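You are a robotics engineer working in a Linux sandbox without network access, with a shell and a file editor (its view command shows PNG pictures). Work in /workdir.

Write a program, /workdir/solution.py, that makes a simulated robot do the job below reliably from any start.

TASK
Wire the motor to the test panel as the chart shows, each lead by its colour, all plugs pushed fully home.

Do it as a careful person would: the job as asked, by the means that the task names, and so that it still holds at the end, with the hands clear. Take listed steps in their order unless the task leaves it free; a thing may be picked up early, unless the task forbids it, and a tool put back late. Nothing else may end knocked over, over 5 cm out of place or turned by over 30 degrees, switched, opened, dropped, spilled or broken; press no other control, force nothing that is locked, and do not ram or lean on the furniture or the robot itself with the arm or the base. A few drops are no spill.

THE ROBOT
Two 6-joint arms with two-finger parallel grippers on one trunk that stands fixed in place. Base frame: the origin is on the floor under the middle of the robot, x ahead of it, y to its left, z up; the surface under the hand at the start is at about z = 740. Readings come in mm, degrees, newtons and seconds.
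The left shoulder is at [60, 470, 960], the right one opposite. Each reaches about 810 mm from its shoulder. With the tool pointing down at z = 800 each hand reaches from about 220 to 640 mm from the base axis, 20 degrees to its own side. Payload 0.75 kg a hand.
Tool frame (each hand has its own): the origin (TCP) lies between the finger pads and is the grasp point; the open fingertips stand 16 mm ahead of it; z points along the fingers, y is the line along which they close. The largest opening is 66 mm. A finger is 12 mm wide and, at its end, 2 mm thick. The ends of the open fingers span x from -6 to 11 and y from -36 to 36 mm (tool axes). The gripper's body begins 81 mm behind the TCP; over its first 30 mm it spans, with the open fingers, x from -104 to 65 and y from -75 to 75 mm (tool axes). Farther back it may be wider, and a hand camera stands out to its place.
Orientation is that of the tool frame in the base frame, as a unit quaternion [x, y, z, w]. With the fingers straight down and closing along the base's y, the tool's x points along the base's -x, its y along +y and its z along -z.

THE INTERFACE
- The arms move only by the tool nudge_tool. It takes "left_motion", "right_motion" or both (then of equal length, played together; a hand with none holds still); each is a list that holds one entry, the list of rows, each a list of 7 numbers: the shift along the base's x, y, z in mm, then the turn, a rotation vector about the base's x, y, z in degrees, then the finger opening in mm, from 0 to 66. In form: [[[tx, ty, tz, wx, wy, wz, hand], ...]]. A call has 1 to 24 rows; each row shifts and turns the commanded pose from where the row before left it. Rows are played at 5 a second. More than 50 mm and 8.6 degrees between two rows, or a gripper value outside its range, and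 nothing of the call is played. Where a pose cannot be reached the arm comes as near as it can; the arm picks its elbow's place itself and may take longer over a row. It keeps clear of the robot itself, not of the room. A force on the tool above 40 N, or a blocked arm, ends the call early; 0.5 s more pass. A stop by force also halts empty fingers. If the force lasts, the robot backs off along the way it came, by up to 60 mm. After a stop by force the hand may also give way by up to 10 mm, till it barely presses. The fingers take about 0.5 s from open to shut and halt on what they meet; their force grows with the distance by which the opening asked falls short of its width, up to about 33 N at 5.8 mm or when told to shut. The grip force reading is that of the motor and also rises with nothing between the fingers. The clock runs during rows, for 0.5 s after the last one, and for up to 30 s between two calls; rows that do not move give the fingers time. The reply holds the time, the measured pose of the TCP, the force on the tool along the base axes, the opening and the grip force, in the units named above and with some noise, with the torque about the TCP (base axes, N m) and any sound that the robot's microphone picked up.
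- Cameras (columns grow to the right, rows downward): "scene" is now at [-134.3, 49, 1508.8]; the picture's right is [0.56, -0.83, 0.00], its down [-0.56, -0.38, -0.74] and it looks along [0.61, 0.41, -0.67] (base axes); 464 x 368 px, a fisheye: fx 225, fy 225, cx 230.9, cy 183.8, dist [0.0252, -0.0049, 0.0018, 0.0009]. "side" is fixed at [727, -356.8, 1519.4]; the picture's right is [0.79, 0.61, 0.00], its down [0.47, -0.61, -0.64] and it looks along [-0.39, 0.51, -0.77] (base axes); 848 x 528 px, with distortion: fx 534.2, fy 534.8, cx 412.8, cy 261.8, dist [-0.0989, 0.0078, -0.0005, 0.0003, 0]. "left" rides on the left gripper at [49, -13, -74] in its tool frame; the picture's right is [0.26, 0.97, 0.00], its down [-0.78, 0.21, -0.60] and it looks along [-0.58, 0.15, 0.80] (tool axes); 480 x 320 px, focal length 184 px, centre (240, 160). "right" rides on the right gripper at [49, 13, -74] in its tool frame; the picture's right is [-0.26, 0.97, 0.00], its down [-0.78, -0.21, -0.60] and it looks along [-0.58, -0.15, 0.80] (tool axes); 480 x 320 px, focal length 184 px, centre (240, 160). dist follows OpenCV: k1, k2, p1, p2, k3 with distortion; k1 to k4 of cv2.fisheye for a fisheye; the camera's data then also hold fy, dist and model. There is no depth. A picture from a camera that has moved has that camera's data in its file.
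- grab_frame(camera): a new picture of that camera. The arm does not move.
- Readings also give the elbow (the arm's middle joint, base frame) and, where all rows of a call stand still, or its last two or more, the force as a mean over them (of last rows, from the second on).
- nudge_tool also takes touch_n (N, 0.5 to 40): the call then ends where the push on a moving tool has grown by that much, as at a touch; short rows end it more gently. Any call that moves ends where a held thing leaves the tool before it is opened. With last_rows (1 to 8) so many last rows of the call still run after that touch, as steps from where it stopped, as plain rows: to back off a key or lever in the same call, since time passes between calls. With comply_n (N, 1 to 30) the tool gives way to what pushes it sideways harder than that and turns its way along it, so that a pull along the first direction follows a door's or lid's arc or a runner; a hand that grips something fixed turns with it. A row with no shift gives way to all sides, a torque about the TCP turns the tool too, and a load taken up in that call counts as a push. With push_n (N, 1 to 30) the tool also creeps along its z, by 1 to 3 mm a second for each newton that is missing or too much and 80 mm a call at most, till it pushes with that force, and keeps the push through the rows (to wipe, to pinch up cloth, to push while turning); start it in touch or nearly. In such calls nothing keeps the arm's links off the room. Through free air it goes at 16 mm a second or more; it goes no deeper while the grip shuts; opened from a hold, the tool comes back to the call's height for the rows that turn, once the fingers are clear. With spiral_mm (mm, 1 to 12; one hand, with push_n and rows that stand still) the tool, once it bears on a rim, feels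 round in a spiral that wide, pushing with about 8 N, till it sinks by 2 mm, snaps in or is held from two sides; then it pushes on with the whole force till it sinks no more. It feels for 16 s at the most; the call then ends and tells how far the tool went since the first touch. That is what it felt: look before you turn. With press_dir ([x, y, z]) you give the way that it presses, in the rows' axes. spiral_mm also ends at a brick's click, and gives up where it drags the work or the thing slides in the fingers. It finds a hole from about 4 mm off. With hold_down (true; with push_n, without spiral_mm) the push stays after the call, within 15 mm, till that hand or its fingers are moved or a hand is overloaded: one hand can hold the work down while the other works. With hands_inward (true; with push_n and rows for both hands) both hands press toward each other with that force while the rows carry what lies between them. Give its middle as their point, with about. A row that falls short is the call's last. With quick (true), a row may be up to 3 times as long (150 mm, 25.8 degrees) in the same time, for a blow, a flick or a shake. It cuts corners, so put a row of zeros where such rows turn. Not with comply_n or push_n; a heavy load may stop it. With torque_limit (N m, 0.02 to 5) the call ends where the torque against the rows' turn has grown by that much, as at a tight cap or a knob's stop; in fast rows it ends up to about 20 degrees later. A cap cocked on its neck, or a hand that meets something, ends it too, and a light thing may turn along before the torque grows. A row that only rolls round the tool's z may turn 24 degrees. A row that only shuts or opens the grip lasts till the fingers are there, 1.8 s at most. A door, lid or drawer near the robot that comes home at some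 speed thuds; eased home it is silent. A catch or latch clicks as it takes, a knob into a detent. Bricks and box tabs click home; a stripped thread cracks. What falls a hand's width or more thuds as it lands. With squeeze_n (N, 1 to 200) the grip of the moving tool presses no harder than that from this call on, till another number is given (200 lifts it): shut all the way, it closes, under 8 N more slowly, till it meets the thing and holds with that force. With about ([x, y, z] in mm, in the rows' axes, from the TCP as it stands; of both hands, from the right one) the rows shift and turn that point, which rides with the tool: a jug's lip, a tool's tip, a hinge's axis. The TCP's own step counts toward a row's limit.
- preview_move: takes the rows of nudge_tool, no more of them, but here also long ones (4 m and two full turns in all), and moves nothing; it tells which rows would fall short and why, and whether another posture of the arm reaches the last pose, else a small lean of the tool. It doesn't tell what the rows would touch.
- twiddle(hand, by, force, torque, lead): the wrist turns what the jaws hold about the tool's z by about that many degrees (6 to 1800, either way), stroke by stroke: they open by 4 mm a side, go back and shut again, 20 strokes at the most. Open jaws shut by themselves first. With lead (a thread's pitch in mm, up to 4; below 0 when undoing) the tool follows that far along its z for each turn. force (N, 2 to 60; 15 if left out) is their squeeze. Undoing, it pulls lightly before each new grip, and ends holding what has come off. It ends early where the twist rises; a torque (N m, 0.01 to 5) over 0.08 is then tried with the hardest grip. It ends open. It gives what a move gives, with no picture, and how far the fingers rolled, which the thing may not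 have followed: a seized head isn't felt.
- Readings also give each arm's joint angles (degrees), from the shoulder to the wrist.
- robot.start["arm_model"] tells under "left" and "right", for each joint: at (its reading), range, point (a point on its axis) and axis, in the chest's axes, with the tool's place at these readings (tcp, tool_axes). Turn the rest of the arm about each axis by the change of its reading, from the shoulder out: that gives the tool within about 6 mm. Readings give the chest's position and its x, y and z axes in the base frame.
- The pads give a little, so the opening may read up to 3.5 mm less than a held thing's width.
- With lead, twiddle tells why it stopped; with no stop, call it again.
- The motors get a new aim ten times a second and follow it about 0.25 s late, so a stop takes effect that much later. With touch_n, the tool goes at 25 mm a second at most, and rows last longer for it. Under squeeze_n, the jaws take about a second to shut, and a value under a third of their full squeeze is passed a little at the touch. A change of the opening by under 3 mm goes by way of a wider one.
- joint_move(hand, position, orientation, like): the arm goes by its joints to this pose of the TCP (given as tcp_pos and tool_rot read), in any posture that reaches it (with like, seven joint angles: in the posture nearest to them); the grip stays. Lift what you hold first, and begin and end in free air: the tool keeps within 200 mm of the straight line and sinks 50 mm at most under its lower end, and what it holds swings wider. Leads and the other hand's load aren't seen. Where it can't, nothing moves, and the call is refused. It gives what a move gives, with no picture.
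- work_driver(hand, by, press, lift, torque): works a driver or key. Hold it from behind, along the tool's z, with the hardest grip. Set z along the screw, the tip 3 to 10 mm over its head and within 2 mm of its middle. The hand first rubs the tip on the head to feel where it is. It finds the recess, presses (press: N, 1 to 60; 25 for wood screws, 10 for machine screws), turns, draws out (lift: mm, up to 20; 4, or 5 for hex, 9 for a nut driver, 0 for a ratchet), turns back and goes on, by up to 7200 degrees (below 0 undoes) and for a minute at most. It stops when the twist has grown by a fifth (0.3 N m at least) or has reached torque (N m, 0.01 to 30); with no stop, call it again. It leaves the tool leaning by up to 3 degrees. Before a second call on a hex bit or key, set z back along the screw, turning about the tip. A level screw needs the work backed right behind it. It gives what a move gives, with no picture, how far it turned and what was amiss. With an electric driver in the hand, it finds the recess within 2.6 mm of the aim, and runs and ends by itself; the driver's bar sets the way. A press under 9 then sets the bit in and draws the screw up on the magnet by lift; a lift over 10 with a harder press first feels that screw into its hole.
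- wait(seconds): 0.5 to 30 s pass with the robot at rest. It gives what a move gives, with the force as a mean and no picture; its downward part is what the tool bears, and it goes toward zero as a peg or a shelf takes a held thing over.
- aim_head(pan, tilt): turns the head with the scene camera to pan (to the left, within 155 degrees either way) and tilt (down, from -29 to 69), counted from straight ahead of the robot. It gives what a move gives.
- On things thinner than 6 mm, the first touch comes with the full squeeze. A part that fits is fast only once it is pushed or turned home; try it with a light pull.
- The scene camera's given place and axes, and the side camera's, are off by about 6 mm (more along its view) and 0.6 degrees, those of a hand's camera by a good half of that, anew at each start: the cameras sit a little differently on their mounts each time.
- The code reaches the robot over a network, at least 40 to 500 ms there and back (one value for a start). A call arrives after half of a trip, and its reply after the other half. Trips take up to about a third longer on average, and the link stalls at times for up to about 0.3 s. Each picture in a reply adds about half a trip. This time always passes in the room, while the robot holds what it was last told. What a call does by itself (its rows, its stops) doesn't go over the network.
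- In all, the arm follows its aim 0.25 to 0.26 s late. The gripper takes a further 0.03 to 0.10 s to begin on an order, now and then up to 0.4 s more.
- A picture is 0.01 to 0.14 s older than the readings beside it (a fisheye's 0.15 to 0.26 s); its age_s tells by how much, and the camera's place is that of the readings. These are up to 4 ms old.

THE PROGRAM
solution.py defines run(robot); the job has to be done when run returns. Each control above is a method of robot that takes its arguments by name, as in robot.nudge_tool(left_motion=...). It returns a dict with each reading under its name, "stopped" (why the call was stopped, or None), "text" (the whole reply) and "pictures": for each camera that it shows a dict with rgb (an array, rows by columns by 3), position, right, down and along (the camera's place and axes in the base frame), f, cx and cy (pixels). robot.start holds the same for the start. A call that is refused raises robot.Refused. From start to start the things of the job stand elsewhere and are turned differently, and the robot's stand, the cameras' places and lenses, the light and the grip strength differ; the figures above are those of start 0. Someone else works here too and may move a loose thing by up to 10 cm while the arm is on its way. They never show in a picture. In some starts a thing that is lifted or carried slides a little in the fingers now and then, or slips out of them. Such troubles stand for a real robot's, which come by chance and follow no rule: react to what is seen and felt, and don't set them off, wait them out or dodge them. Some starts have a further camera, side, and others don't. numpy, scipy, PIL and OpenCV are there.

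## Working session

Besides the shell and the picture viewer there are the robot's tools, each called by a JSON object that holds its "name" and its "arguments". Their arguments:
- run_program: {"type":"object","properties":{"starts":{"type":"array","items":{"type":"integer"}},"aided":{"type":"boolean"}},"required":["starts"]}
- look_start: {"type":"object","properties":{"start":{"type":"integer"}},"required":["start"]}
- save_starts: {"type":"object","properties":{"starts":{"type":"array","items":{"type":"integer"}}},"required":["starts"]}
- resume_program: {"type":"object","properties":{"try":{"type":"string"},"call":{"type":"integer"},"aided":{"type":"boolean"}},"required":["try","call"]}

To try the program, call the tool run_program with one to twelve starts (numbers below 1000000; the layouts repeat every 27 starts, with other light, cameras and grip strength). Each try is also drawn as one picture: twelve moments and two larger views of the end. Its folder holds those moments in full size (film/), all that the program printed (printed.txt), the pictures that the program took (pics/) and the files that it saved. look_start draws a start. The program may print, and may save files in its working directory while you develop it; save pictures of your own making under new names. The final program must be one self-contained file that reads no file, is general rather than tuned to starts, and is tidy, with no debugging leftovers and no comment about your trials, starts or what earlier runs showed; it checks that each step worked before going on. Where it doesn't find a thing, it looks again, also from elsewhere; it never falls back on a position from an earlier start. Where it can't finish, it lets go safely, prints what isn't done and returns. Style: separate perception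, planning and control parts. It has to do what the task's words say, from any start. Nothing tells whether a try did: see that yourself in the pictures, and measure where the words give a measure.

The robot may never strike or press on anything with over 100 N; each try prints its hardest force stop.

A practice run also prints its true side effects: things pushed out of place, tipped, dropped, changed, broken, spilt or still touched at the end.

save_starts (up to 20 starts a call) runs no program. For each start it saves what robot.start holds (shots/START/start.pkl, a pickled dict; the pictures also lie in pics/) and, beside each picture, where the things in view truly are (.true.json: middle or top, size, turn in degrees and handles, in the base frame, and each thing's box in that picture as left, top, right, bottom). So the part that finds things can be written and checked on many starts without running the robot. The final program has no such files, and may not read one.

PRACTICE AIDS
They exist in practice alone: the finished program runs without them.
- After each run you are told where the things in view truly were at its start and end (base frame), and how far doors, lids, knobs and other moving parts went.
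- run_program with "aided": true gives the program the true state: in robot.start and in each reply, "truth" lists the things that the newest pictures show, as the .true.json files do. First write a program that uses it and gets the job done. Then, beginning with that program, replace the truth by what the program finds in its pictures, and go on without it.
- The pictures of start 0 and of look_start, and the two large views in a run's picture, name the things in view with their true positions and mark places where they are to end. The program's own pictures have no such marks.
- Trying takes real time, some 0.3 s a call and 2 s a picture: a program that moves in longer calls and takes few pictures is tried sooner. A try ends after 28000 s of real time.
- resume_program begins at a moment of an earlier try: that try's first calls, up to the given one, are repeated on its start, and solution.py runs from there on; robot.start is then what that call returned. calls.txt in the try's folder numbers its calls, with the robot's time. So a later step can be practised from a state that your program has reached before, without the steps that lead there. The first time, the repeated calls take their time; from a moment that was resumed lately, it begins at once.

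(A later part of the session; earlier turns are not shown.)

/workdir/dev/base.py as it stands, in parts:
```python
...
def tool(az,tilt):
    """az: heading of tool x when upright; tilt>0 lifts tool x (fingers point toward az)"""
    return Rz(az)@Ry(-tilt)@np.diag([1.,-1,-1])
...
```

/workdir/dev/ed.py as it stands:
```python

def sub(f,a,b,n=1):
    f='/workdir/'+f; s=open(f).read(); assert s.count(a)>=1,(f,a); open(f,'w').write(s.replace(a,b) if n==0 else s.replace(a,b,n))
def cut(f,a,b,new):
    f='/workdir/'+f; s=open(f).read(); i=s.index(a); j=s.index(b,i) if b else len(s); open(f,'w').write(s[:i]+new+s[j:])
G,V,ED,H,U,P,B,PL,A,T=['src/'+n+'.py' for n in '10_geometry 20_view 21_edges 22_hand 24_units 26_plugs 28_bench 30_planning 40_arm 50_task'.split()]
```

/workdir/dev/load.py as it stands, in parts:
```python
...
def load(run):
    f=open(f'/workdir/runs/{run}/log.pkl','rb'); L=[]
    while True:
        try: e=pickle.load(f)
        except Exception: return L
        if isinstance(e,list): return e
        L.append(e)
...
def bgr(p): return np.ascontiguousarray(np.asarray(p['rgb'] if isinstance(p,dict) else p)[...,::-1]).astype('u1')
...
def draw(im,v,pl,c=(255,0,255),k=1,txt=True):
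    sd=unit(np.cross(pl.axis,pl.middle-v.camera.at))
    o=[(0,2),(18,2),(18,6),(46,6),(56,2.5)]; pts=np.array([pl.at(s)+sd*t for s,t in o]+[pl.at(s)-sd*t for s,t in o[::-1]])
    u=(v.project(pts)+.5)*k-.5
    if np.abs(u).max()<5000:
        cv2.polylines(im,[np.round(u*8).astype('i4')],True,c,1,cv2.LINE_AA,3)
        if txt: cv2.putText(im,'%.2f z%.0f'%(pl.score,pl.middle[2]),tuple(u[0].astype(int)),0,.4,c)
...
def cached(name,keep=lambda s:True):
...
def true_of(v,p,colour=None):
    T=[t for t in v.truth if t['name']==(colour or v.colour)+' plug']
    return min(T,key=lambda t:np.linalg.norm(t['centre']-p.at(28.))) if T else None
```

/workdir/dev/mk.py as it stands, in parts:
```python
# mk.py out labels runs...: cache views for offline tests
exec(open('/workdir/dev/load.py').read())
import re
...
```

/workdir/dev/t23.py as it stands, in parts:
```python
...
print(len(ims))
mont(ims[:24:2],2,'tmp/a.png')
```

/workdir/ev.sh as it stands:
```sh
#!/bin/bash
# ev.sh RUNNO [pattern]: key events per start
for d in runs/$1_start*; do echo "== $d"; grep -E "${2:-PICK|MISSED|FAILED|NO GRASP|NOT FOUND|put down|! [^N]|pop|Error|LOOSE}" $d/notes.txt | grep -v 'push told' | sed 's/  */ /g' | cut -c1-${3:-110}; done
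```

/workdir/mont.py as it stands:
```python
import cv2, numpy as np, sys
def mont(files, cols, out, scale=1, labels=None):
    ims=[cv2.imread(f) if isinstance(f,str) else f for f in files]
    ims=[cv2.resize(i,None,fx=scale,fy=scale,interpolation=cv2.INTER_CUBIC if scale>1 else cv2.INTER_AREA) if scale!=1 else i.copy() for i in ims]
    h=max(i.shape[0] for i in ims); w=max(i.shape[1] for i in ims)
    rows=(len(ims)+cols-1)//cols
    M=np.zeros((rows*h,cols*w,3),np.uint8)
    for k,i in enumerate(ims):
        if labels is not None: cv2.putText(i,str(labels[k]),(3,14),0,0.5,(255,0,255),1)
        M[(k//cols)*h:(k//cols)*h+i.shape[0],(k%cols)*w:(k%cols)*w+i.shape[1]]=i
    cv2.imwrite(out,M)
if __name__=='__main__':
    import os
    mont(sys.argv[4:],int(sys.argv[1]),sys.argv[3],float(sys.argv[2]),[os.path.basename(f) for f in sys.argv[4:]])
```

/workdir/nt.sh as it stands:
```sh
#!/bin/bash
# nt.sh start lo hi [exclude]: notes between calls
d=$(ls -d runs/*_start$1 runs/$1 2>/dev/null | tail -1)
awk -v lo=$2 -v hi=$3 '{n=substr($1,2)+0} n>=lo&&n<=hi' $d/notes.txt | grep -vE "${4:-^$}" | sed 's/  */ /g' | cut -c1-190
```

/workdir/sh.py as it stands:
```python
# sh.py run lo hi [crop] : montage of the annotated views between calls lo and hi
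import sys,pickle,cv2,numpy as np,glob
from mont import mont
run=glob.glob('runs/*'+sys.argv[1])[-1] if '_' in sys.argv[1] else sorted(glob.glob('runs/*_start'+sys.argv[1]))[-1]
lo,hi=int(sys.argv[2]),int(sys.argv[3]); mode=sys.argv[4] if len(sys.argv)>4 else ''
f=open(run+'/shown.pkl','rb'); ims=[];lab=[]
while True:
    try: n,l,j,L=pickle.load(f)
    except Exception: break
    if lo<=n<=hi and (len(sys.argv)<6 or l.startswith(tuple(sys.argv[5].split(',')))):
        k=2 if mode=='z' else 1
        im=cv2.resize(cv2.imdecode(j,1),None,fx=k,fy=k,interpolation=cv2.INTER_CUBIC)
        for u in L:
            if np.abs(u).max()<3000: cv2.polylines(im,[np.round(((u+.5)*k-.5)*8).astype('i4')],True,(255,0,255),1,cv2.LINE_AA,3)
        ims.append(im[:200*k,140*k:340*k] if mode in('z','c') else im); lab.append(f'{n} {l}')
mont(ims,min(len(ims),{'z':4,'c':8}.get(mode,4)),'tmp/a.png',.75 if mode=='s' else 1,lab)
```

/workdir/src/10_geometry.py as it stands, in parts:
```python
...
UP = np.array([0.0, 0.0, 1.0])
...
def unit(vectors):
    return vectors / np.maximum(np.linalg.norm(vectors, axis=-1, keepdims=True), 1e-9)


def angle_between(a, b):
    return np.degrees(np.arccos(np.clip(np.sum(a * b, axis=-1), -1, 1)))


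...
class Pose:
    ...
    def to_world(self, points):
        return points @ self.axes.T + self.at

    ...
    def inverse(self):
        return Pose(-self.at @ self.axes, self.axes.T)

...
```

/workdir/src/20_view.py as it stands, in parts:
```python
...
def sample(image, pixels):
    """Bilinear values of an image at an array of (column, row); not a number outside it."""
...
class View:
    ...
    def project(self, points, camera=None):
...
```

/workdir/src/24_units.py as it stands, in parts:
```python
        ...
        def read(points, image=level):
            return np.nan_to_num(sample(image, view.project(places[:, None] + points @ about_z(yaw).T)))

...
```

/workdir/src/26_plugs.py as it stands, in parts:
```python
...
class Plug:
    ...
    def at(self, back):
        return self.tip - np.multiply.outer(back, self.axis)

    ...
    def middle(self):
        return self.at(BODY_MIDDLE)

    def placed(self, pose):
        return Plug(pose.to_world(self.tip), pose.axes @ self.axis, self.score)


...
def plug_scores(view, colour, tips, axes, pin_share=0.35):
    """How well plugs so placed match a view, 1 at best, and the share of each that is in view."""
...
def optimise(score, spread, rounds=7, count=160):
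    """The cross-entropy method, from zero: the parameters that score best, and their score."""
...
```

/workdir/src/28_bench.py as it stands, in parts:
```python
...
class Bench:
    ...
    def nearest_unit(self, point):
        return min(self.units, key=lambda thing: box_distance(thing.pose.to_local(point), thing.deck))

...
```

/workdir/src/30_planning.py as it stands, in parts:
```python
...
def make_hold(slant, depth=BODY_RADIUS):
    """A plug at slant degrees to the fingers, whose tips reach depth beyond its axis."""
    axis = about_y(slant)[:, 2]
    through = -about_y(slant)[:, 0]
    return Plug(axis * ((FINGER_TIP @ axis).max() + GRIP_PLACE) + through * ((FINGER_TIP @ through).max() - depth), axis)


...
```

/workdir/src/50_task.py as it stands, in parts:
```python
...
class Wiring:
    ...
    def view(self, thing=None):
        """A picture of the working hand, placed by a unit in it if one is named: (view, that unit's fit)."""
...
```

```bash
cd /workdir && cat > dev/new_hold.py <<'E'
def edge_map(view):
    """At twice the picture's size, the square of the colours' slope (xx, xy, yy), about 1 on any clear edge."""
    levels = np.log(view.rgb + 15)
    levels -= 0.4 * levels.mean(axis=2, keepdims=True)
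    large = cv2.GaussianBlur(cv2.resize(levels, None, fx=2, fy=2, interpolation=cv2.INTER_CUBIC), (0, 0), BL)
    across, down = (cv2.Sobel(large, -1, *order) / 4 for order in ((1, 0), (0, 1)))
    slopes = np.dstack([(a * b).sum(axis=2) for a, b in ((across, across), (across, down), (down, down))])
    return slopes / (cv2.dilate(slopes[..., 0] + slopes[..., 2], np.ones((5, 5))) + EPS ** 2)[..., None]
BL,EPS=1.0,0.06

def outline(*rows):
    return np.array([(back, side * out, rim, np.sin(np.radians(facing)), side * np.cos(np.radians(facing)), weight)
                     for backs, out, rim, facing, weight in rows for back in backs for side in (1, -1)]).T

OUTLINE = outline(((0,), 0.3, -0.6, 90, 1.5), ((1.5,), 1.35, 0, 23, 1), ((4, 7, 10, 13), 2, 0, 0, 1),
                  ((18,), 1, -5, 90, .7), ((18,), 3.2, -3.9, 80, 1.3), ((18.5,), 5.1, -2.2, 45, 1),
                  ((21, 24, 27), 5.95, 0, 0, 1), ((31, 36, 41, 45), 5.95, 0, 0, 0.6), ((48,), 4.8, 1.8, -80, 2),
                  ((52,), 3.15, 0, -9, 0.7), ((55,), 2.65, 0, -9, 0.7), ((56,), 2.2, 1, -60, 0.7))

def outline_pixels(view, tips, axes):
    back, out, rim, forward, outward, weight = OUTLINE
    sideways = unit(np.cross(axes, tips - view.camera.at))[:, None]
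    centres = tips[:, None] - axes[:, None] * back[:, None]
    facing = np.abs(np.sum(unit(centres - view.camera.at) * axes[:, None], axis=2))
    points = centres + sideways * out[:, None] - axes[:, None] * (rim * facing / np.sqrt(1.01 - facing ** 2))[..., None]
    pixels = view.project(points)
    runs = unit(view.project(points + 0.1 * (axes[:, None] * outward[:, None] - sideways * forward[:, None])) - pixels)
    return pixels, runs

def outline_scores(view, tips, axes):
    pixels, runs = outline_pixels(view, tips, axes)
    xx, xy, yy = np.moveaxis(sample(view.edges, 2 * pixels + 0.5), -1, 0)
    strength = xx * runs[..., 1] ** 2 - 2 * xy * runs[..., 0] * runs[..., 1] + yy * runs[..., 0] ** 2
    return np.nan_to_num(strength, nan=0.3) @ OUTLINE[5] / OUTLINE[5].sum()

PIVOT = np.array([3.4, 0, 12.0])
def fit_hold2(view, colour, hold, spread, cw=0.3, pw=0.006):
    across = np.cross(hold.axis, [0.0, 1.0, 0.0])
    place = (hold.tip - PIVOT) @ hold.axis
    def model(trials):
        axes = unit(hold.axis * [1, 0, 1] + trials[:, 3:4] * across + trials[:, 4:] * [0, 1, 0])
        gripped = hold.at(place) * [1, 0, 1] + trials[:, 1:3] @ np.array([across, [0, 1, 0]])
        return gripped + axes * (place + trials[:, :1]), axes
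    def match(trials):
        tips, axes = model(trials)
        tips, axes = view.tool.to_world(tips), axes @ view.tool.axes.T
        score, seen = plug_scores(view, colour, tips, axes)
        return (1 - cw) * outline_scores(view, tips, axes) + cw * score / (0.3 + 0.7 * seen)
    found, _ = optimise(lambda trials: match(trials) - pw * np.log1p((trials / spread) ** 2).sum(axis=1), 1.5 * spread, 12, 400)
    return Plug(*(part[0] for part in model(found[None])), match(found[None])[0])
E
cat > dev/t24.py <<'E'
exec(open('/workdir/dev/load.py').read()); exec(open('/workdir/dev/new_hold.py').read())
ims=[];lab=[]
run=sys.argv[1]; lo,hi=int(sys.argv[2]),int(sys.argv[3])
ang=lambda h: np.degrees(np.arctan2(h.axis[0],h.axis[2]))
for v in cached('holds',lambda s:s['run']==run and lo<=s['n']<=hi):
    old=v.plugs[0]; T=true_of(v,old)
    if v.label=='home': print(v.n,'HOME',T and old.at(28.)-T['centre']); continue
    v.edges=edge_map(v); h0=old.placed(v.tool.inverse())
    if old.axis[2]>-.8: prior=make_hold(ang(h0),6); sp=np.array([3,1,.4,.08,.015])
    t=time.time(); h=fit_hold2(v,v.colour,prior,sp); t=time.time()-t
    p=h.placed(v.tool)
    ac=np.cross(h.axis,[0,1,0])
    print(v.n,v.colour,'sl %.1f (%.1f) y %.1f %.1f ac %.1f pl %.1f sc %.2f/%.2f'%(ang(h),ang(h0),h.middle[1],h.axis[1]*57,(h.tip-PIVOT)@ac,(h.tip-PIVOT)@h.axis,h.score,outline_scores(v,p.tip[None],p.axis[None])[0]),'tilt %.0f (%.0f) true'%(angle_between(p.axis,-UP),angle_between(old.axis,-UP)),T and T['tilt'],T and (p.at(28.)-T['centre']).round(1))
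    if old.axis[2]>-.8: prior=h
    k=4; im=cv2.resize(np.clip((v.rgb/255)**.7*255,0,255)[55:185,215:265,::-1].astype('u1'),None,fx=k,fy=k,interpolation=cv2.INTER_CUBIC)
    for u in outline_pixels(v,p.tip[None],p.axis[None])[0][0]: cv2.circle(im,tuple(np.round(((u-[215,55]+.5)*k-.5)*8).astype(int).tolist()),8,(255,0,255),-1,cv2.LINE_AA,3)
    ims.append(im);lab.append(v.n)
print(t)
mont(ims[:24],8,'tmp/a.png',1,lab)
E
python3 dev/t24.py 012_start4 0 460
```

```text
38 red sl 50.3 (50.5) y 0.1 0.0 ac 1.9 pl 34.1 sc 0.74/0.68 tilt 91 (91) true 90 [-1.2  1.3 -0.2]
41 red sl 52.3 (50.5) y 0.1 0.2 ac 2.2 pl 34.1 sc 0.70/0.61 tilt 3 (1) true 1 [ 1.1  3.  -1.4]
53 HOME [-0.41  2.82 -2.  ]
79 red sl 72.7 (71.8) y 0.0 0.6 ac -2.0 pl 33.4 sc 0.71/0.64 tilt 77 (77) true 78 [-0.5  1.6 -0.2]
82 red sl 71.7 (71.8) y 0.0 0.7 ac -1.9 pl 33.5 sc 0.64/0.57 tilt 1 (0) true 2 [ 1.8  2.5 -1.6]
93 HOME [ 0.19  3.01 -1.  ]
107 green sl 57.2 (58.7) y 0.0 1.2 ac 4.2 pl 36.2 sc 0.75/0.71 tilt 92 (93) true 91 [ 4.3  0.4 -0. ]
110 green sl 63.9 (58.8) y -0.4 1.6 ac 7.8 pl 36.1 sc 0.64/0.65 tilt 5 (2) true 2 [ 6.7  1.8 -1.8]
113 green sl 63.2 (59.3) y -0.4 0.6 ac 7.0 pl 36.2 sc 0.59/0.57 tilt 3 (2) true 2 [ 6.   1.4 -2.1]
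117 green sl 65.0 (59.4) y -0.2 1.6 ac 7.1 pl 35.8 sc 0.61/0.62 tilt 6 (0) true 1 [ 6.   2.  -1.9]
124 green sl 67.1 (59.4) y -0.4 -0.2 ac 5.7 pl 35.4 sc 0.59/0.59 tilt 6 (1) true 5 [ 5.8  2.2 -1.5]
128 green sl 57.2 (59.4) y -1.0 -1.1 ac 10.6 pl 37.4 sc 0.59/0.54 tilt 2 (1) true 7 [11.8  3.3 -2.6]
131 green sl 60.2 (59.5) y -0.9 -0.5 ac 10.0 pl 36.2 sc 0.59/0.55 tilt 1 (2) true 10 [11.7  3.5 -1.4]
135 green sl 60.0 (59.5) y -0.9 -0.5 ac 10.2 pl 36.1 sc 0.61/0.58 tilt 1 (0) true 12 [12.2  3.4 -2.2]
141 green sl 65.3 (59.6) y -0.9 -0.2 ac 9.6 pl 35.2 sc 0.62/0.58 tilt 5 (1) true 13 [11.1  2.8 -1.8]
162 green sl 49.2 (49.1) y -0.1 -0.2 ac 2.6 pl 35.1 sc 0.76/0.71 tilt 89 (89) true 90 [ 4.6 -0.  -0.5]
165 green sl 52.0 (49.3) y -0.2 0.2 ac 4.2 pl 35.3 sc 0.59/0.54 tilt 4 (1) true 2 [ 5.3  4.7 -1.5]
186 green sl 52.2 (49.0) y -0.6 -0.0 ac 3.3 pl 39.0 sc 0.63/0.61 tilt 4 (0) true 2 [ 6.5  6.  -2.6]
197 HOME [ 3.51  2.8  -1.  ]
213 green sl 48.1 (62.3) y -0.4 -0.4 ac 7.4 pl 39.6 sc 0.77/0.72 tilt 90 (102) true 88 [ 6.6  0.  -2.4]
217 green sl 54.0 (62.3) y -0.5 0.8 ac 10.1 pl 39.1 sc 0.62/0.63 tilt 8 (1) true 15 [ 7.8  5.9 -1.1]
222 green sl 46.4 (61.5) y -0.5 -0.0 ac 8.5 pl 40.7 sc 0.58/0.55 tilt 16 (1) true 12 [ 8.5  6.4 -1.4]
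226 green sl 47.5 (61.5) y -1.0 -0.4 ac 12.3 pl 42.2 sc 0.63/0.61 tilt 14 (0) true 11 [12.1  9.4 -2.3]
245 green sl 53.4 (61.9) y -0.5 -2.6 ac 8.0 pl 39.9 sc 0.61/0.60 tilt 9 (1) true 7 [ 9.5  6.7 -1.1]
250 green sl 48.3 (62.4) y -0.7 -3.3 ac 7.5 pl 41.0 sc 0.57/0.53 tilt 15 (1) true 11 [10.9  8.  -1.5]
254 green sl 54.8 (62.5) y -0.4 -3.6 ac 7.6 pl 38.9 sc 0.58/0.55 tilt 8 (2) true 13 [10.   7.5 -0.7]
260 green sl 66.0 (63.5) y -0.8 -1.8 ac 10.4 pl 37.8 sc 0.60/0.58 tilt 3 (1) true 17 [11.1  8.9 -2.2]
281 green sl 56.8 (58.1) y -0.1 1.0 ac 5.4 pl 34.2 sc 0.73/0.69 tilt 92 (94) true 91 [ 3.5  2.8 -2.1]
285 green sl 62.2 (58.2) y -0.4 1.2 ac 6.3 pl 33.6 sc 0.64/0.65 tilt 5 (3) true 2 [ 6.   2.7 -1.5]
291 green sl 59.1 (58.0) y -0.2 -0.2 ac 6.1 pl 33.8 sc 0.61/0.58 tilt 2 (2) true 2 [ 6.5  2.6 -1.7]
295 green sl 66.3 (58.0) y -0.3 0.1 ac 5.6 pl 33.1 sc 0.61/0.63 tilt 8 (0) true 2 [ 5.4  2.9 -1.3]
299 green sl 68.0 (57.9) y -0.1 0.4 ac 5.2 pl 33.0 sc 0.59/0.58 tilt 9 (1) true 5 [ 5.7  3.  -0.9]
303 green sl 69.6 (57.9) y -0.3 0.1 ac 5.1 pl 32.8 sc 0.59/0.61 tilt 11 (0) true 6 [ 5.7  2.6 -1. ]
306 green sl 68.5 (58.0) y -0.2 0.1 ac 5.7 pl 32.6 sc 0.61/0.60 tilt 9 (2) true 9 [ 6.8  2.4 -0.8]
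310 green sl 63.3 (57.7) y -0.7 -1.0 ac 8.0 pl 32.9 sc 0.58/0.55 tilt 6 (0) true 11 [10.2  1.9 -1.4]
315 green sl 71.5 (58.0) y -0.8 -0.1 ac 10.1 pl 31.1 sc 0.59/0.56 tilt 12 (1) true 18 [11.6  2.7 -0.9]
337 green sl 60.2 (56.8) y 0.0 0.6 ac 0.4 pl 35.6 sc 0.75/0.71 tilt 101 (97) true 101 [ 4.6  0.5 -0.6]
341 green sl 66.1 (56.7) y -0.5 0.3 ac 3.6 pl 35.6 sc 0.62/0.61 tilt 10 (1) true 5 [ 7.3  4.2 -1.7]
362 green sl 67.4 (59.2) y -0.6 0.3 ac -0.4 pl 35.8 sc 0.61/0.56 tilt 11 (2) true 5 [ 7.3  4.1 -2.1]
368 green sl 67.5 (59.5) y -0.7 -0.0 ac -0.7 pl 35.8 sc 0.62/0.57 tilt 10 (2) true 9 [ 8.5  4.2 -1.6]
372 green sl 68.9 (63.8) y -0.7 0.2 ac 0.1 pl 35.6 sc 0.59/0.54 tilt 10 (5) true 8 [ 8.2  5.1 -1.7]
379 green sl 64.8 (64.1) y -0.9 -1.0 ac 0.4 pl 35.5 sc 0.62/0.58 tilt 5 (4) true 10 [10.1  5.6 -1.5]
383 green sl 66.0 (64.1) y -0.8 -0.8 ac 0.6 pl 35.3 sc 0.60/0.56 tilt 2 (0) true 7 [10.1  5.9 -1.6]
389 green sl 64.6 (64.8) y -1.0 -1.3 ac 0.7 pl 34.8 sc 0.59/0.54 tilt 2 (1) true 9 [10.3  6.4 -0.6]
409 green sl 49.8 (48.7) y -0.1 0.1 ac 4.6 pl 37.1 sc 0.78/0.73 tilt 90 (89) true 90 [ 5.8  1.6 -1.2]
412 green sl 52.1 (48.5) y -0.8 -0.3 ac 9.3 pl 38.2 sc 0.62/0.60 tilt 4 (1) true 2 [ 9.7  6.3 -3.3]
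434 green sl 57.0 (52.3) y -0.7 0.1 ac 2.9 pl 38.4 sc 0.66/0.63 tilt 9 (4) true 4 [ 8.8  5.2 -3.1]
439 green sl 55.3 (55.8) y -0.5 0.1 ac -0.1 pl 38.0 sc 0.63/0.59 tilt 7 (7) true 7 [ 6.8  4.3 -2.5]
443 green sl 59.8 (55.8) y -0.5 0.5 ac 2.4 pl 38.1 sc 0.66/0.63 tilt 4 (0) true 0 [ 9.2  5.9 -2.3]
453 HOME [ 5.    3.26 -1.  ]
0.058504343032836914
```

View /workdir/tmp/a.png

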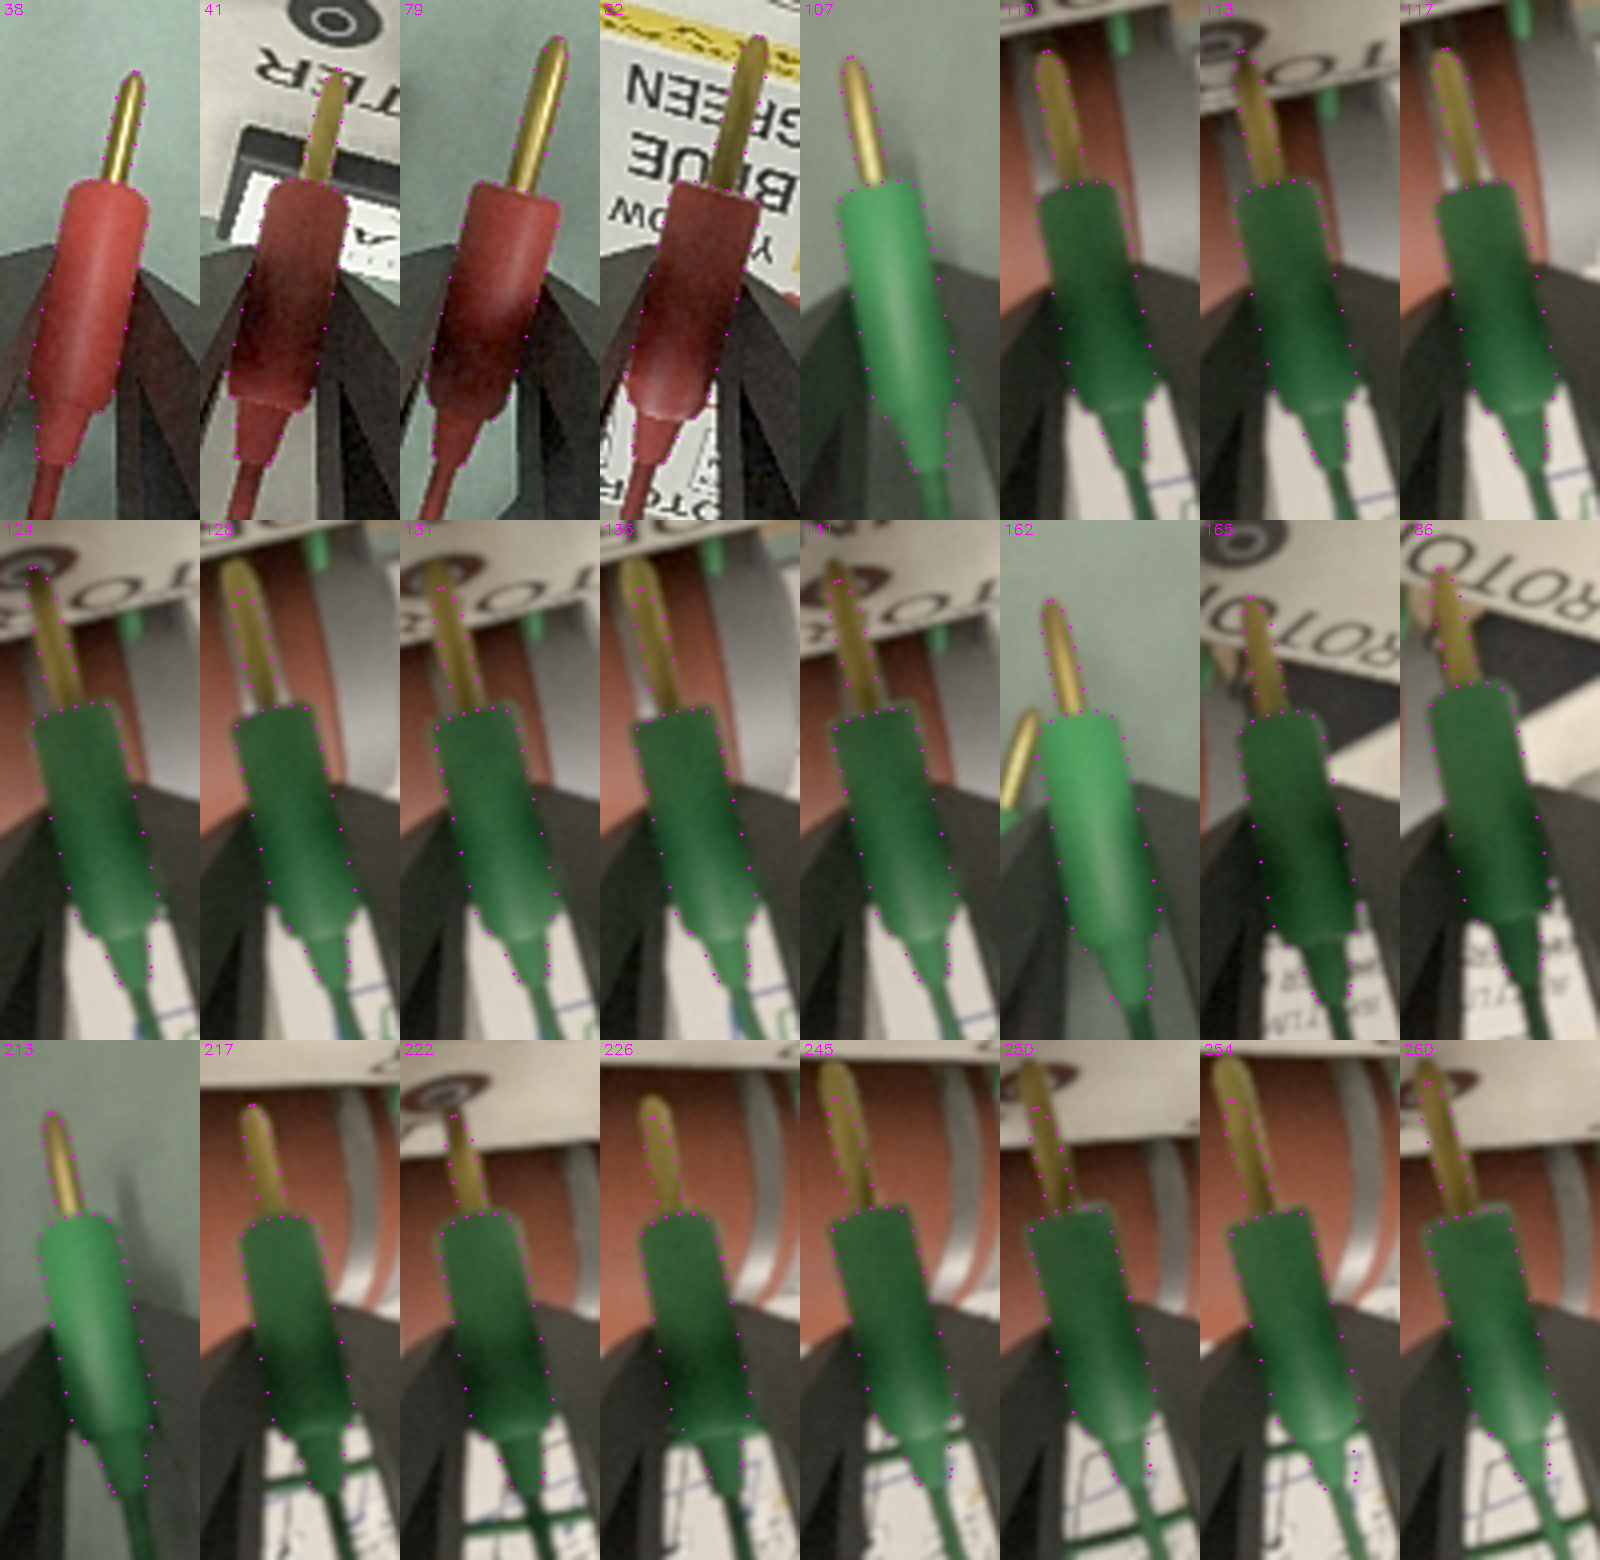

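```bash
cd /workdir && python3 - <<'E'
exec(open('dev/ed.py').read())
F='dev/new_hold.py'
sub(F,"""    levels = np.log(view.rgb + 15)
    levels -= 0.4 * levels.mean(axis=2, keepdims=True)
""","""    levels = 255 * (view.rgb / 255) ** GAM
    levels = levels - CH * levels.mean(axis=2, keepdims=True)
""")
sub(F,"BL,EPS=1.0,0.06","BL,EPS,CH,GAM,CW,PW,AC=1.0,2.0,0.7,1.0,0.3,0.006,1.0")
sub(F,"cw=0.3, pw=0.006):","):\n    cw,pw=CW,PW")
E
cat > dev/t25.py <<'E'
exec(open('/workdir/dev/load.py').read()); exec(open('/workdir/dev/new_hold.py').read())
ang=lambda h: np.degrees(np.arctan2(h.axis[0],h.axis[2]))
if len(sys.argv)>1: exec(sys.argv[1])
R=[];off={}
for v in cached('holds'):
    old=v.plugs[0]; T=true_of(v,old)
    if not T: continue
    key=(v.run,v.bench.nearest_unit(old.middle).name)
    if v.label=='home': off.setdefault(key,[]).append(old.at(28.)-T['centre']); continue
    v.edges=edge_map(v); h0=old.placed(v.tool.inverse()); first=old.axis[2]>-.9 or old.tip[2]<775
    if first: prior=make_hold(ang(h0),6); sp=np.array([3,2,.4,.08,.015])
    else: sp=np.array([2,AC,.4,.08,.015])
    h=fit_hold2(v,v.colour,prior,sp); p=h.placed(v.tool)
    if first: prior=h
    if abs(angle_between(old.axis,-UP)-T['tilt'])<60: R.append((key,first,angle_between(p.axis,-UP)-T['tilt'],p.at(28.)-T['centre'],v.n,h.score,unit((p.middle-v.camera.at)*[1,1,0])))
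e=np.abs([r[2] for r in R if r[1]]); print(sys.argv[1:],'first tilt',np.percentile(e,[50,80,95]),end=' ')
e=np.abs([r[2] for r in R if not r[1]]); print('up tilt',np.percentile(e,[50,80,95]),end=' ')
e=np.array([(r[3]-np.mean(off[r[0]],0))@r[6] for r in R if not r[1]]); print('depth med %.1f'%np.median(e),np.percentile(abs(e),[50,80,95]))
E
(python3 dev/t25.py; python3 dev/t25.py GAM=1.5;python3 dev/t25.py CW=0.1) & (python3 dev/t25.py CH=0.85; python3 dev/t25.py AC=0.3; python3 dev/t25.py EPS=1); wait
```

```text
[] first tilt [0.56 1.05 5.69] up tilt [1.38 2.69 5.9 ] depth med 1.5 [1.8  3.03 5.71]
['CH=0.85'] first tilt [0.47 1.03 5.46] up tilt [1.34 2.57 5.78] depth med 1.9 [1.98 3.3  5.24]
['AC=0.3'] first tilt [0.56 1.05 5.69] up tilt [1.24 3.34 6.32] depth med 1.6 [1.74 3.51 6.79]
['GAM=1.5'] first tilt [0.61 1.2  5.78] up tilt [1.07 2.33 5.33] depth med 1.1 [1.35 2.52 5.76]
['EPS=1'] first tilt [0.58 1.07 5.78] up tilt [1.4  2.73 6.04] depth med 1.6 [1.79 3.04 5.79]
['CW=0.1'] first tilt [0.61 1.12 4.42] up tilt [1.26 2.65 6.06] depth med 1.4 [1.63 2.8  5.52]
```

```bash
cd /workdir && python3 - <<'E'
exec(open('dev/ed.py').read())
F='dev/new_hold.py'
sub(F,"+ EPS ** 2)[..., None]","+ (EPS * GAM * (cv2.resize(cv2.blur(view.grey + 5, (5, 5)), None, fx=2, fy=2) / 255) ** (GAM - 1)) ** 2)[..., None]")
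sub(F,"1.0,2.0,0.7,1.0,0.3,0.006,1.0","1.0,2.0,0.7,2.2,0.2,0.006,1.0")
E
(python3 dev/t25.py; python3 dev/t25.py GAM=1.6;python3 dev/t25.py CW=0.05; python3 dev/t25.py BL=.6 ) & (python3 dev/t25.py CH=0.5; python3 dev/t25.py PW=0.012; python3 dev/t25.py EPS=4; python3 dev/t25.py PW=.003); wait
```

```text
[] first tilt [0.68 1.48 4.89] up tilt [0.93 2.19 5.13] depth med 0.6 [1.12 2.07 5.57]
['CH=0.5'] first tilt [0.57 1.42 4.7 ] up tilt [0.96 2.33 5.05] depth med 0.7 [1.1  2.1  5.73]
['PW=0.012'] first tilt [0.6  1.51 3.44] up tilt [0.93 2.42 5.51] depth med 0.7 [1.19 2.29 6.65]
['GAM=1.6'] first tilt [0.62 1.18 5.23] up tilt [1.04 2.38 4.76] depth med 1.1 [1.3  2.3  5.77]
['CW=0.05'] first tilt [0.66 1.7  6.66] up tilt [0.93 2.42 6.2 ] depth med 0.6 [1.1  1.99 5.8 ]
['EPS=4'] first tilt [0.68 1.46 4.8 ] up tilt [0.86 2.18 5.09] depth med 0.6 [1.1  2.04 5.55]
['BL=.6'] first tilt [0.7  1.45 4.41] up tilt [0.82 2.15 5.06] depth med 0.5 [1.12 2.03 5.92]
['PW=.003'] first tilt [0.79 1.91 4.76] up tilt [0.91 2.34 5.77] depth med 0.6 [1.09 2.05 5.76]
```

```bash
cd /workdir && python3 - <<'E'
exec(open('dev/ed.py').read())
F='dev/new_hold.py'
sub(F,"1.0,2.0,0.7,2.2,0.2,0.006,1.0","0.8,3.0,0.7,2.0,0.2,0.007,1.0")
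F='dev/t25.py'
sub(F,"unit((p.middle-v.camera.at)*[1,1,0])))","unit((p.middle-v.camera.at)*[1,1,0]),crop(v,p)))")
sub(F,"R=[];","""def crop(v,p,k=3):
    im=cv2.resize(np.clip((v.rgb/255)**.7*255,0,255)[45:185,207:273,::-1].astype('u1'),None,fx=k,fy=k,interpolation=cv2.INTER_CUBIC)
    for u in outline_pixels(v,p.tip[None],p.axis[None])[0][0]: cv2.circle(im,tuple(np.round(((u-[207,45]+.5)*k-.5)*8).astype(int).tolist()),8,(255,0,255),-1,cv2.LINE_AA,3)
    return im
R=[];""")
open(F,'a').write("""
dep=lambda r: 0 if r[1] else (r[3]-np.mean(off[r[0]],0))@r[6]
B=[r for r in R if abs(r[2])>4 or abs(dep(r))>3.5]; print(len(B),len(R),'scores',np.percentile([r[5] for r in R],[2,5,10,20,50]))
mont([r[7] for r in B][:24],8,'tmp/a.png',1,['%s@%d t%.0f d%.0f s%.2f'%(r[0][0][-1],r[4],r[2],dep(r),r[5]) for r in B])
""")
E
python3 dev/t25.py
```

```text
[] first tilt [0.58 1.38 4.65] up tilt [0.93 2.07 4.62] depth med 0.7 [1.12 2.16 5.71]
27 264 scores [0.42 0.5  0.55 0.59 0.65]
```

View /workdir/tmp/a.png

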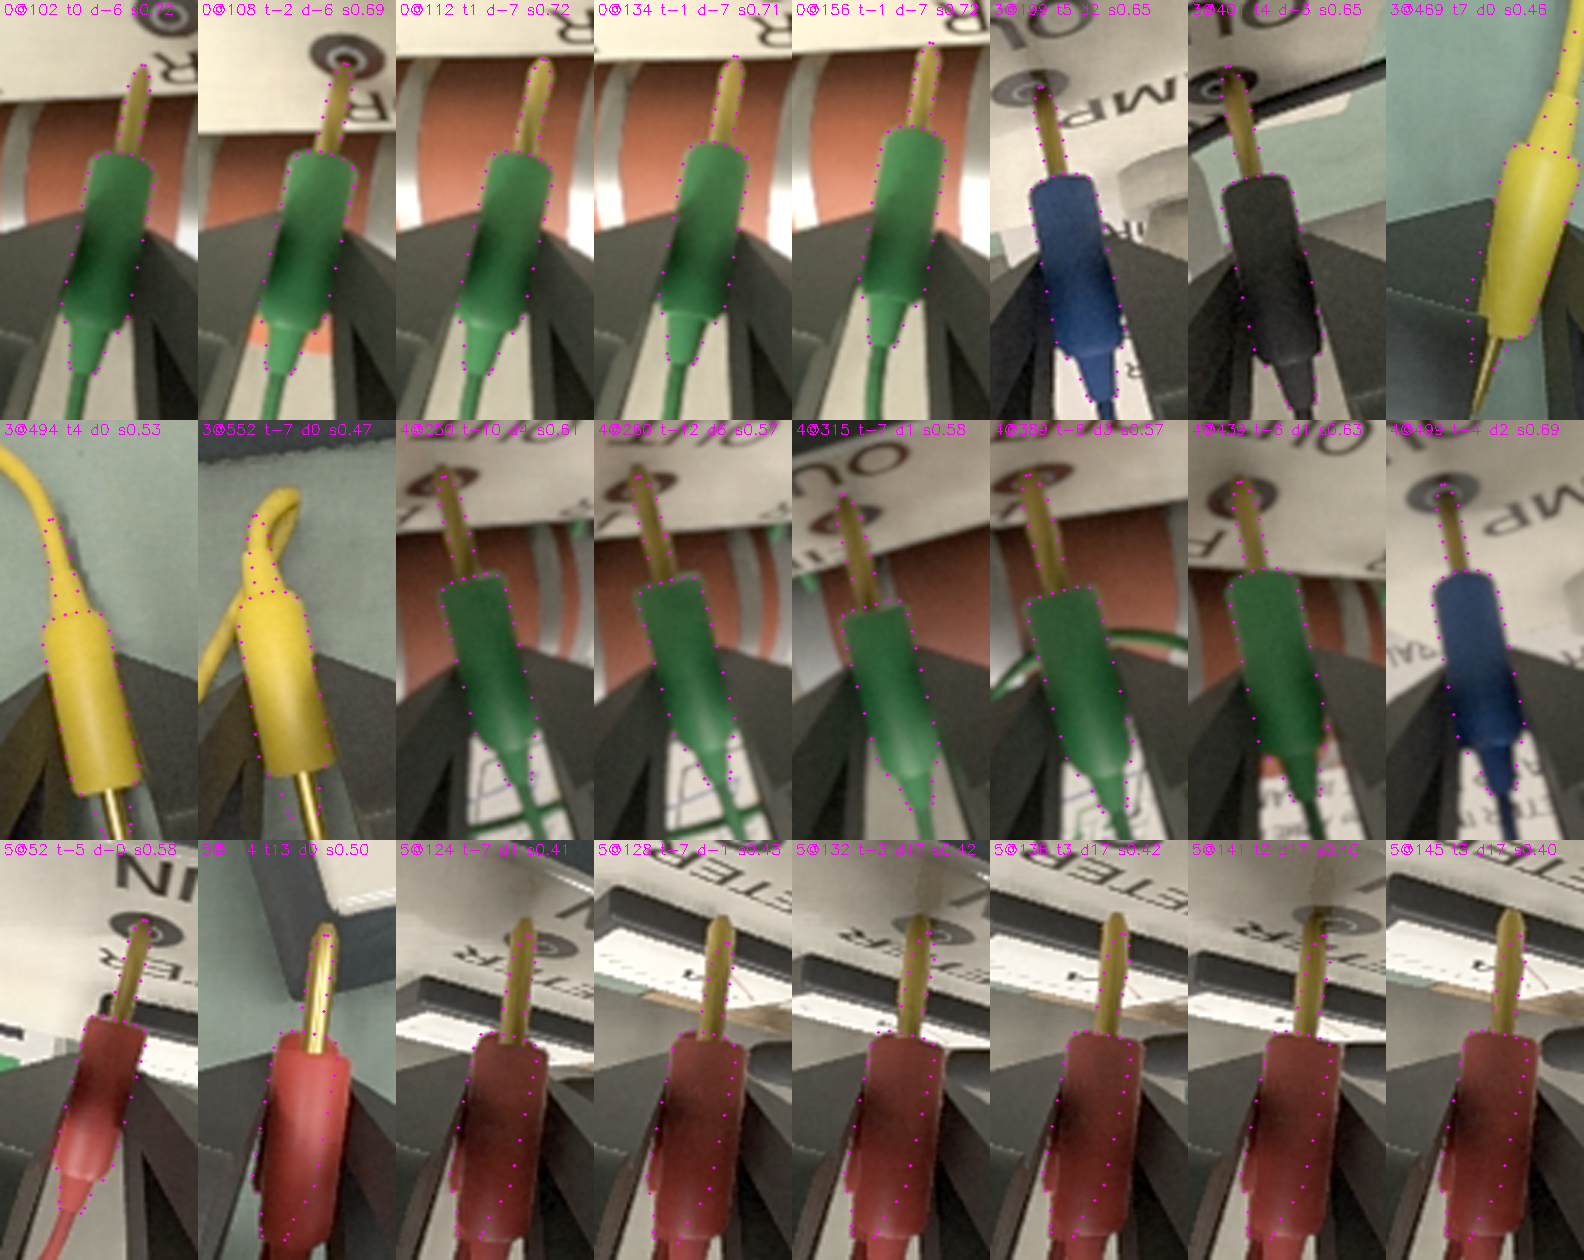

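```bash
cd /workdir && ./ev.sh 012 'NO GRASP|NOT FOUND|MISSED|! [^N]|pop' 100 | tr '\n' ';' | sed 's/==/\n/g'; cat > dev/t26.py <<'E'
exec(open('/workdir/dev/load.py').read())
import re
W=set()
for s in range(6):
    run='012_start%d'%s
    for l in open(f'/workdir/runs/{run}/notes.txt'):
        if 'NO GRASP' in l: W.add((run,int(l[1:].split()[0])))
ims=[];lab=[]
for v in cached('looks',lambda s:(s['run'],s['n']) in W):
    im=bgr(v.rgb)
    for p in v.plugs: draw(im,v,p)
    ims.append(im);lab.append('%s %d'%(v.run,v.n))
mont(ims,3,'tmp/a.png',1,lab)
E
python3 dev/t26.py
```

```text
 runs/012_start0;[176 242s] ! stopped in row 3 (left hand): the held thing left the tool; the commanded pose is now t;[223 310s] ! stopped in row 8 (right hand): the force on the tool passed its limit at 40 N (the read;[288 399s] MISSED green;[309 423s] MISSED green;[332 450s] MISSED green;[357 480s] MISSED green;[402 538s] NOT FOUND green;[555 756s] NOT FOUND black;
 runs/012_start1;[239 322s] NOT FOUND black;[345 466s] NOT FOUND black;[357 483s] ! stopped in row 1 (left hand): the force on the tool passed its limit at 40 N (the readi;[396 538s] NO GRASP yellow;
 runs/012_start2;[51 81s] NO GRASP red;[350 554s] ! stopped in row 1 (right hand): the force on the tool passed its limit at 40 N (the read;
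 runs/012_start3;[112 179s] NO GRASP red;[149 242s] NO GRASP green;
 runs/012_start4;[67 111s] MISSED red;
 runs/012_start5;[69 99s] ! stopped in row 2 (left hand): the force on the tool passed its limit at 40 N (the reading;[183 258s] ! stopped in row 1 (left hand): the force on the tool passed its limit at 40 N (the readi;[251 366s] ! stopped in row 1 (right hand): the force on the tool passed its limit at 40 N (the read;[272 396s] NO GRASP green;
```

View /workdir/tmp/a.png

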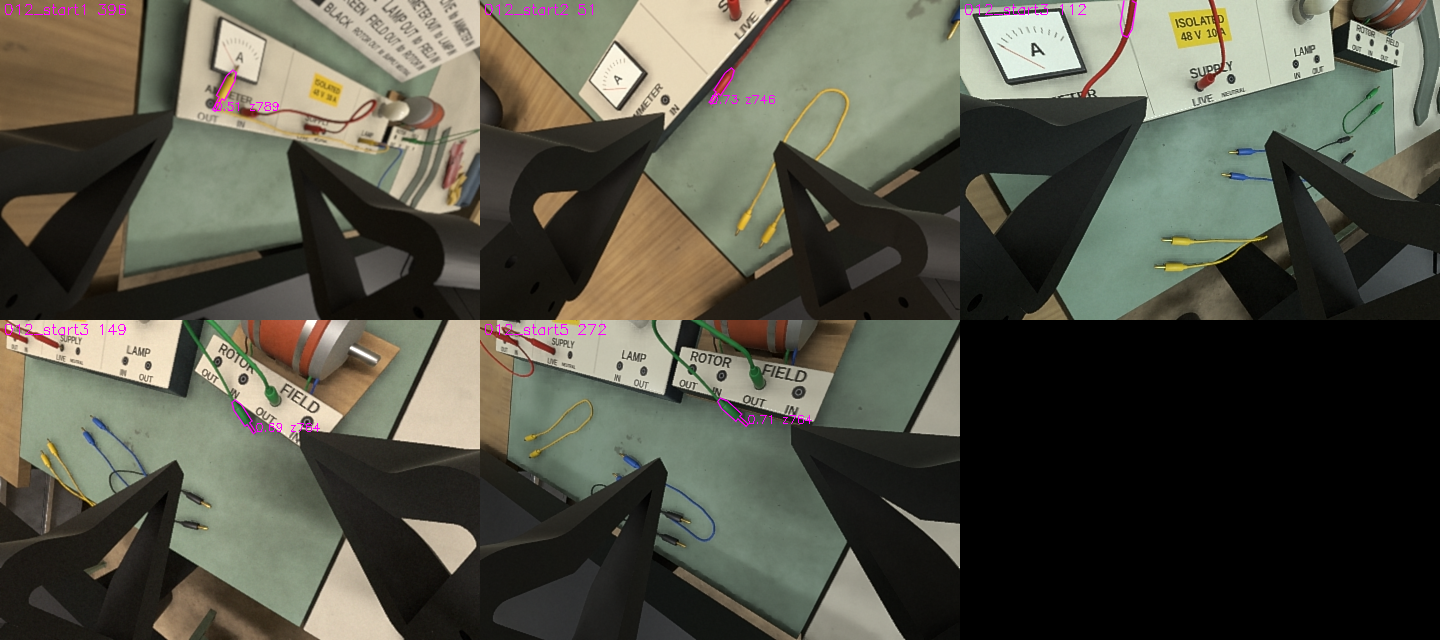

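```bash
cd /workdir && python3 sh.py 012_start1 212 240 s look; ./nt.sh 012_start1 354 359; ./nt.sh 012_start2 347 351;  ./nt.sh 012_start5 249 252; ./nt.sh 012_start1 212 216; grep -A0 black runs/012_start1/notes.txt | head -3
```

```text
[354 479s] yellow [354.7 230.5 746. ] hd -64 dip -0 sc 0.69 cr 0.00 true [351. 237. 746.] tilt 89 err [ 5.4 -10.1 0. ]
[354 479s] pick (50, 0, 0) moved 0.6 twist 1.0
[355 481s] feel 23.5 of 24.5: behind 0.6 [-5.6 4.4 6.9]
[356 482s] feel 26.0 of 24.5: behind 3.1 [-9.9 8. 16.4]
[356 482s] down [ 0.7 0. -1.7] F [-9.9 8. 16.4]
[357 483s] ! stopped in row 1 (left hand): the force on the tool passed its limit at 40 N (the readings are from after the stop); the commanded pose is now the measured one None []
[357 483s] shut 12.2 F [-1.2 0.4 -2.3] middle [ 4.2 -3. 13.5]
[359 484s] hold w 10.6 tip [27.8 -0.5 33.3] slant 49.6->50.0 along -1.2 across -0.2 sc 0.65 true [348. 235. 778.] tilt 90 err [ 5.5 -8.3 1.2]
[359 484s] insert AMMETER OUT -159.96184548082164
[347 552s] feel 23.2 of 24.2: behind -0.0 [-2.8 -4.8 2.9]
[348 553s] feel 25.7 of 24.2: behind 0.9 [-2.3 -4.1 6.1]
[349 554s] feel 28.2 of 24.2: behind 3.3 [-6.1 -7.9 14. ]
[349 554s] down [ 0.5 -1.5 0.6] F [-6.1 -7.9 14. ]
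[350 554s] ! stopped in row 1 (right hand): the force on the tool passed its limit at 40 N (the readings are from after the stop); the commanded pose is now the measured one None []
[350 554s] shut 10.7 F [-1.7 -1. 3.2] middle [ 6.1 -0.6 15.3]
[249 364s] feel 23.8 of 24.8: behind 0.1 [-4.6 -4.5 4.4]
[250 365s] feel 26.3 of 24.8: behind 2.6 [-6.6 -4.8 9. ]
[250 365s] down [-0.3 -0.6 -1.1] F [-6.6 -4.8 9. ]
[251 366s] ! stopped in row 1 (right hand): the force on the tool passed its limit at 40 N (the readings are from after the stop); the commanded pose is now the measured one None []
[251 366s] shut 10.5 F [-0.2 0.3 1.7] middle [ 5.6 1. 14.4]
[213 297s] fit panel True 119/221 [ 1.7 1.5 0. 0.3 0.1 -0.1] [0.4 0.6 0.6]
[213 297s] black none [(array([283., -76., 746.]), 88), (array([298., -82., 746.]), 90)]
[215 298s] fit panel True 113/211 [ 1.5 1.5 0.1 0.3 0.1 -0.1] [0.5 0.4]
[215 298s] black none [(array([283., -76., 746.]), 88), (array([298., -82., 746.]), 90)]
[25 40s]    black [291.2 -88.8 746. ] hd -108 dip -0 sc 0.47 cr 0.00 true [291. -90. 746.] tilt 90 err [-1.  -2.6  0. ]
[25 40s]    black [256.1 -71.6 746. ] hd -108 dip -0 sc 0.45 cr 0.00 true [250. -76. 746.] tilt 90 err [4.9 0.6 0. ]
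--
```

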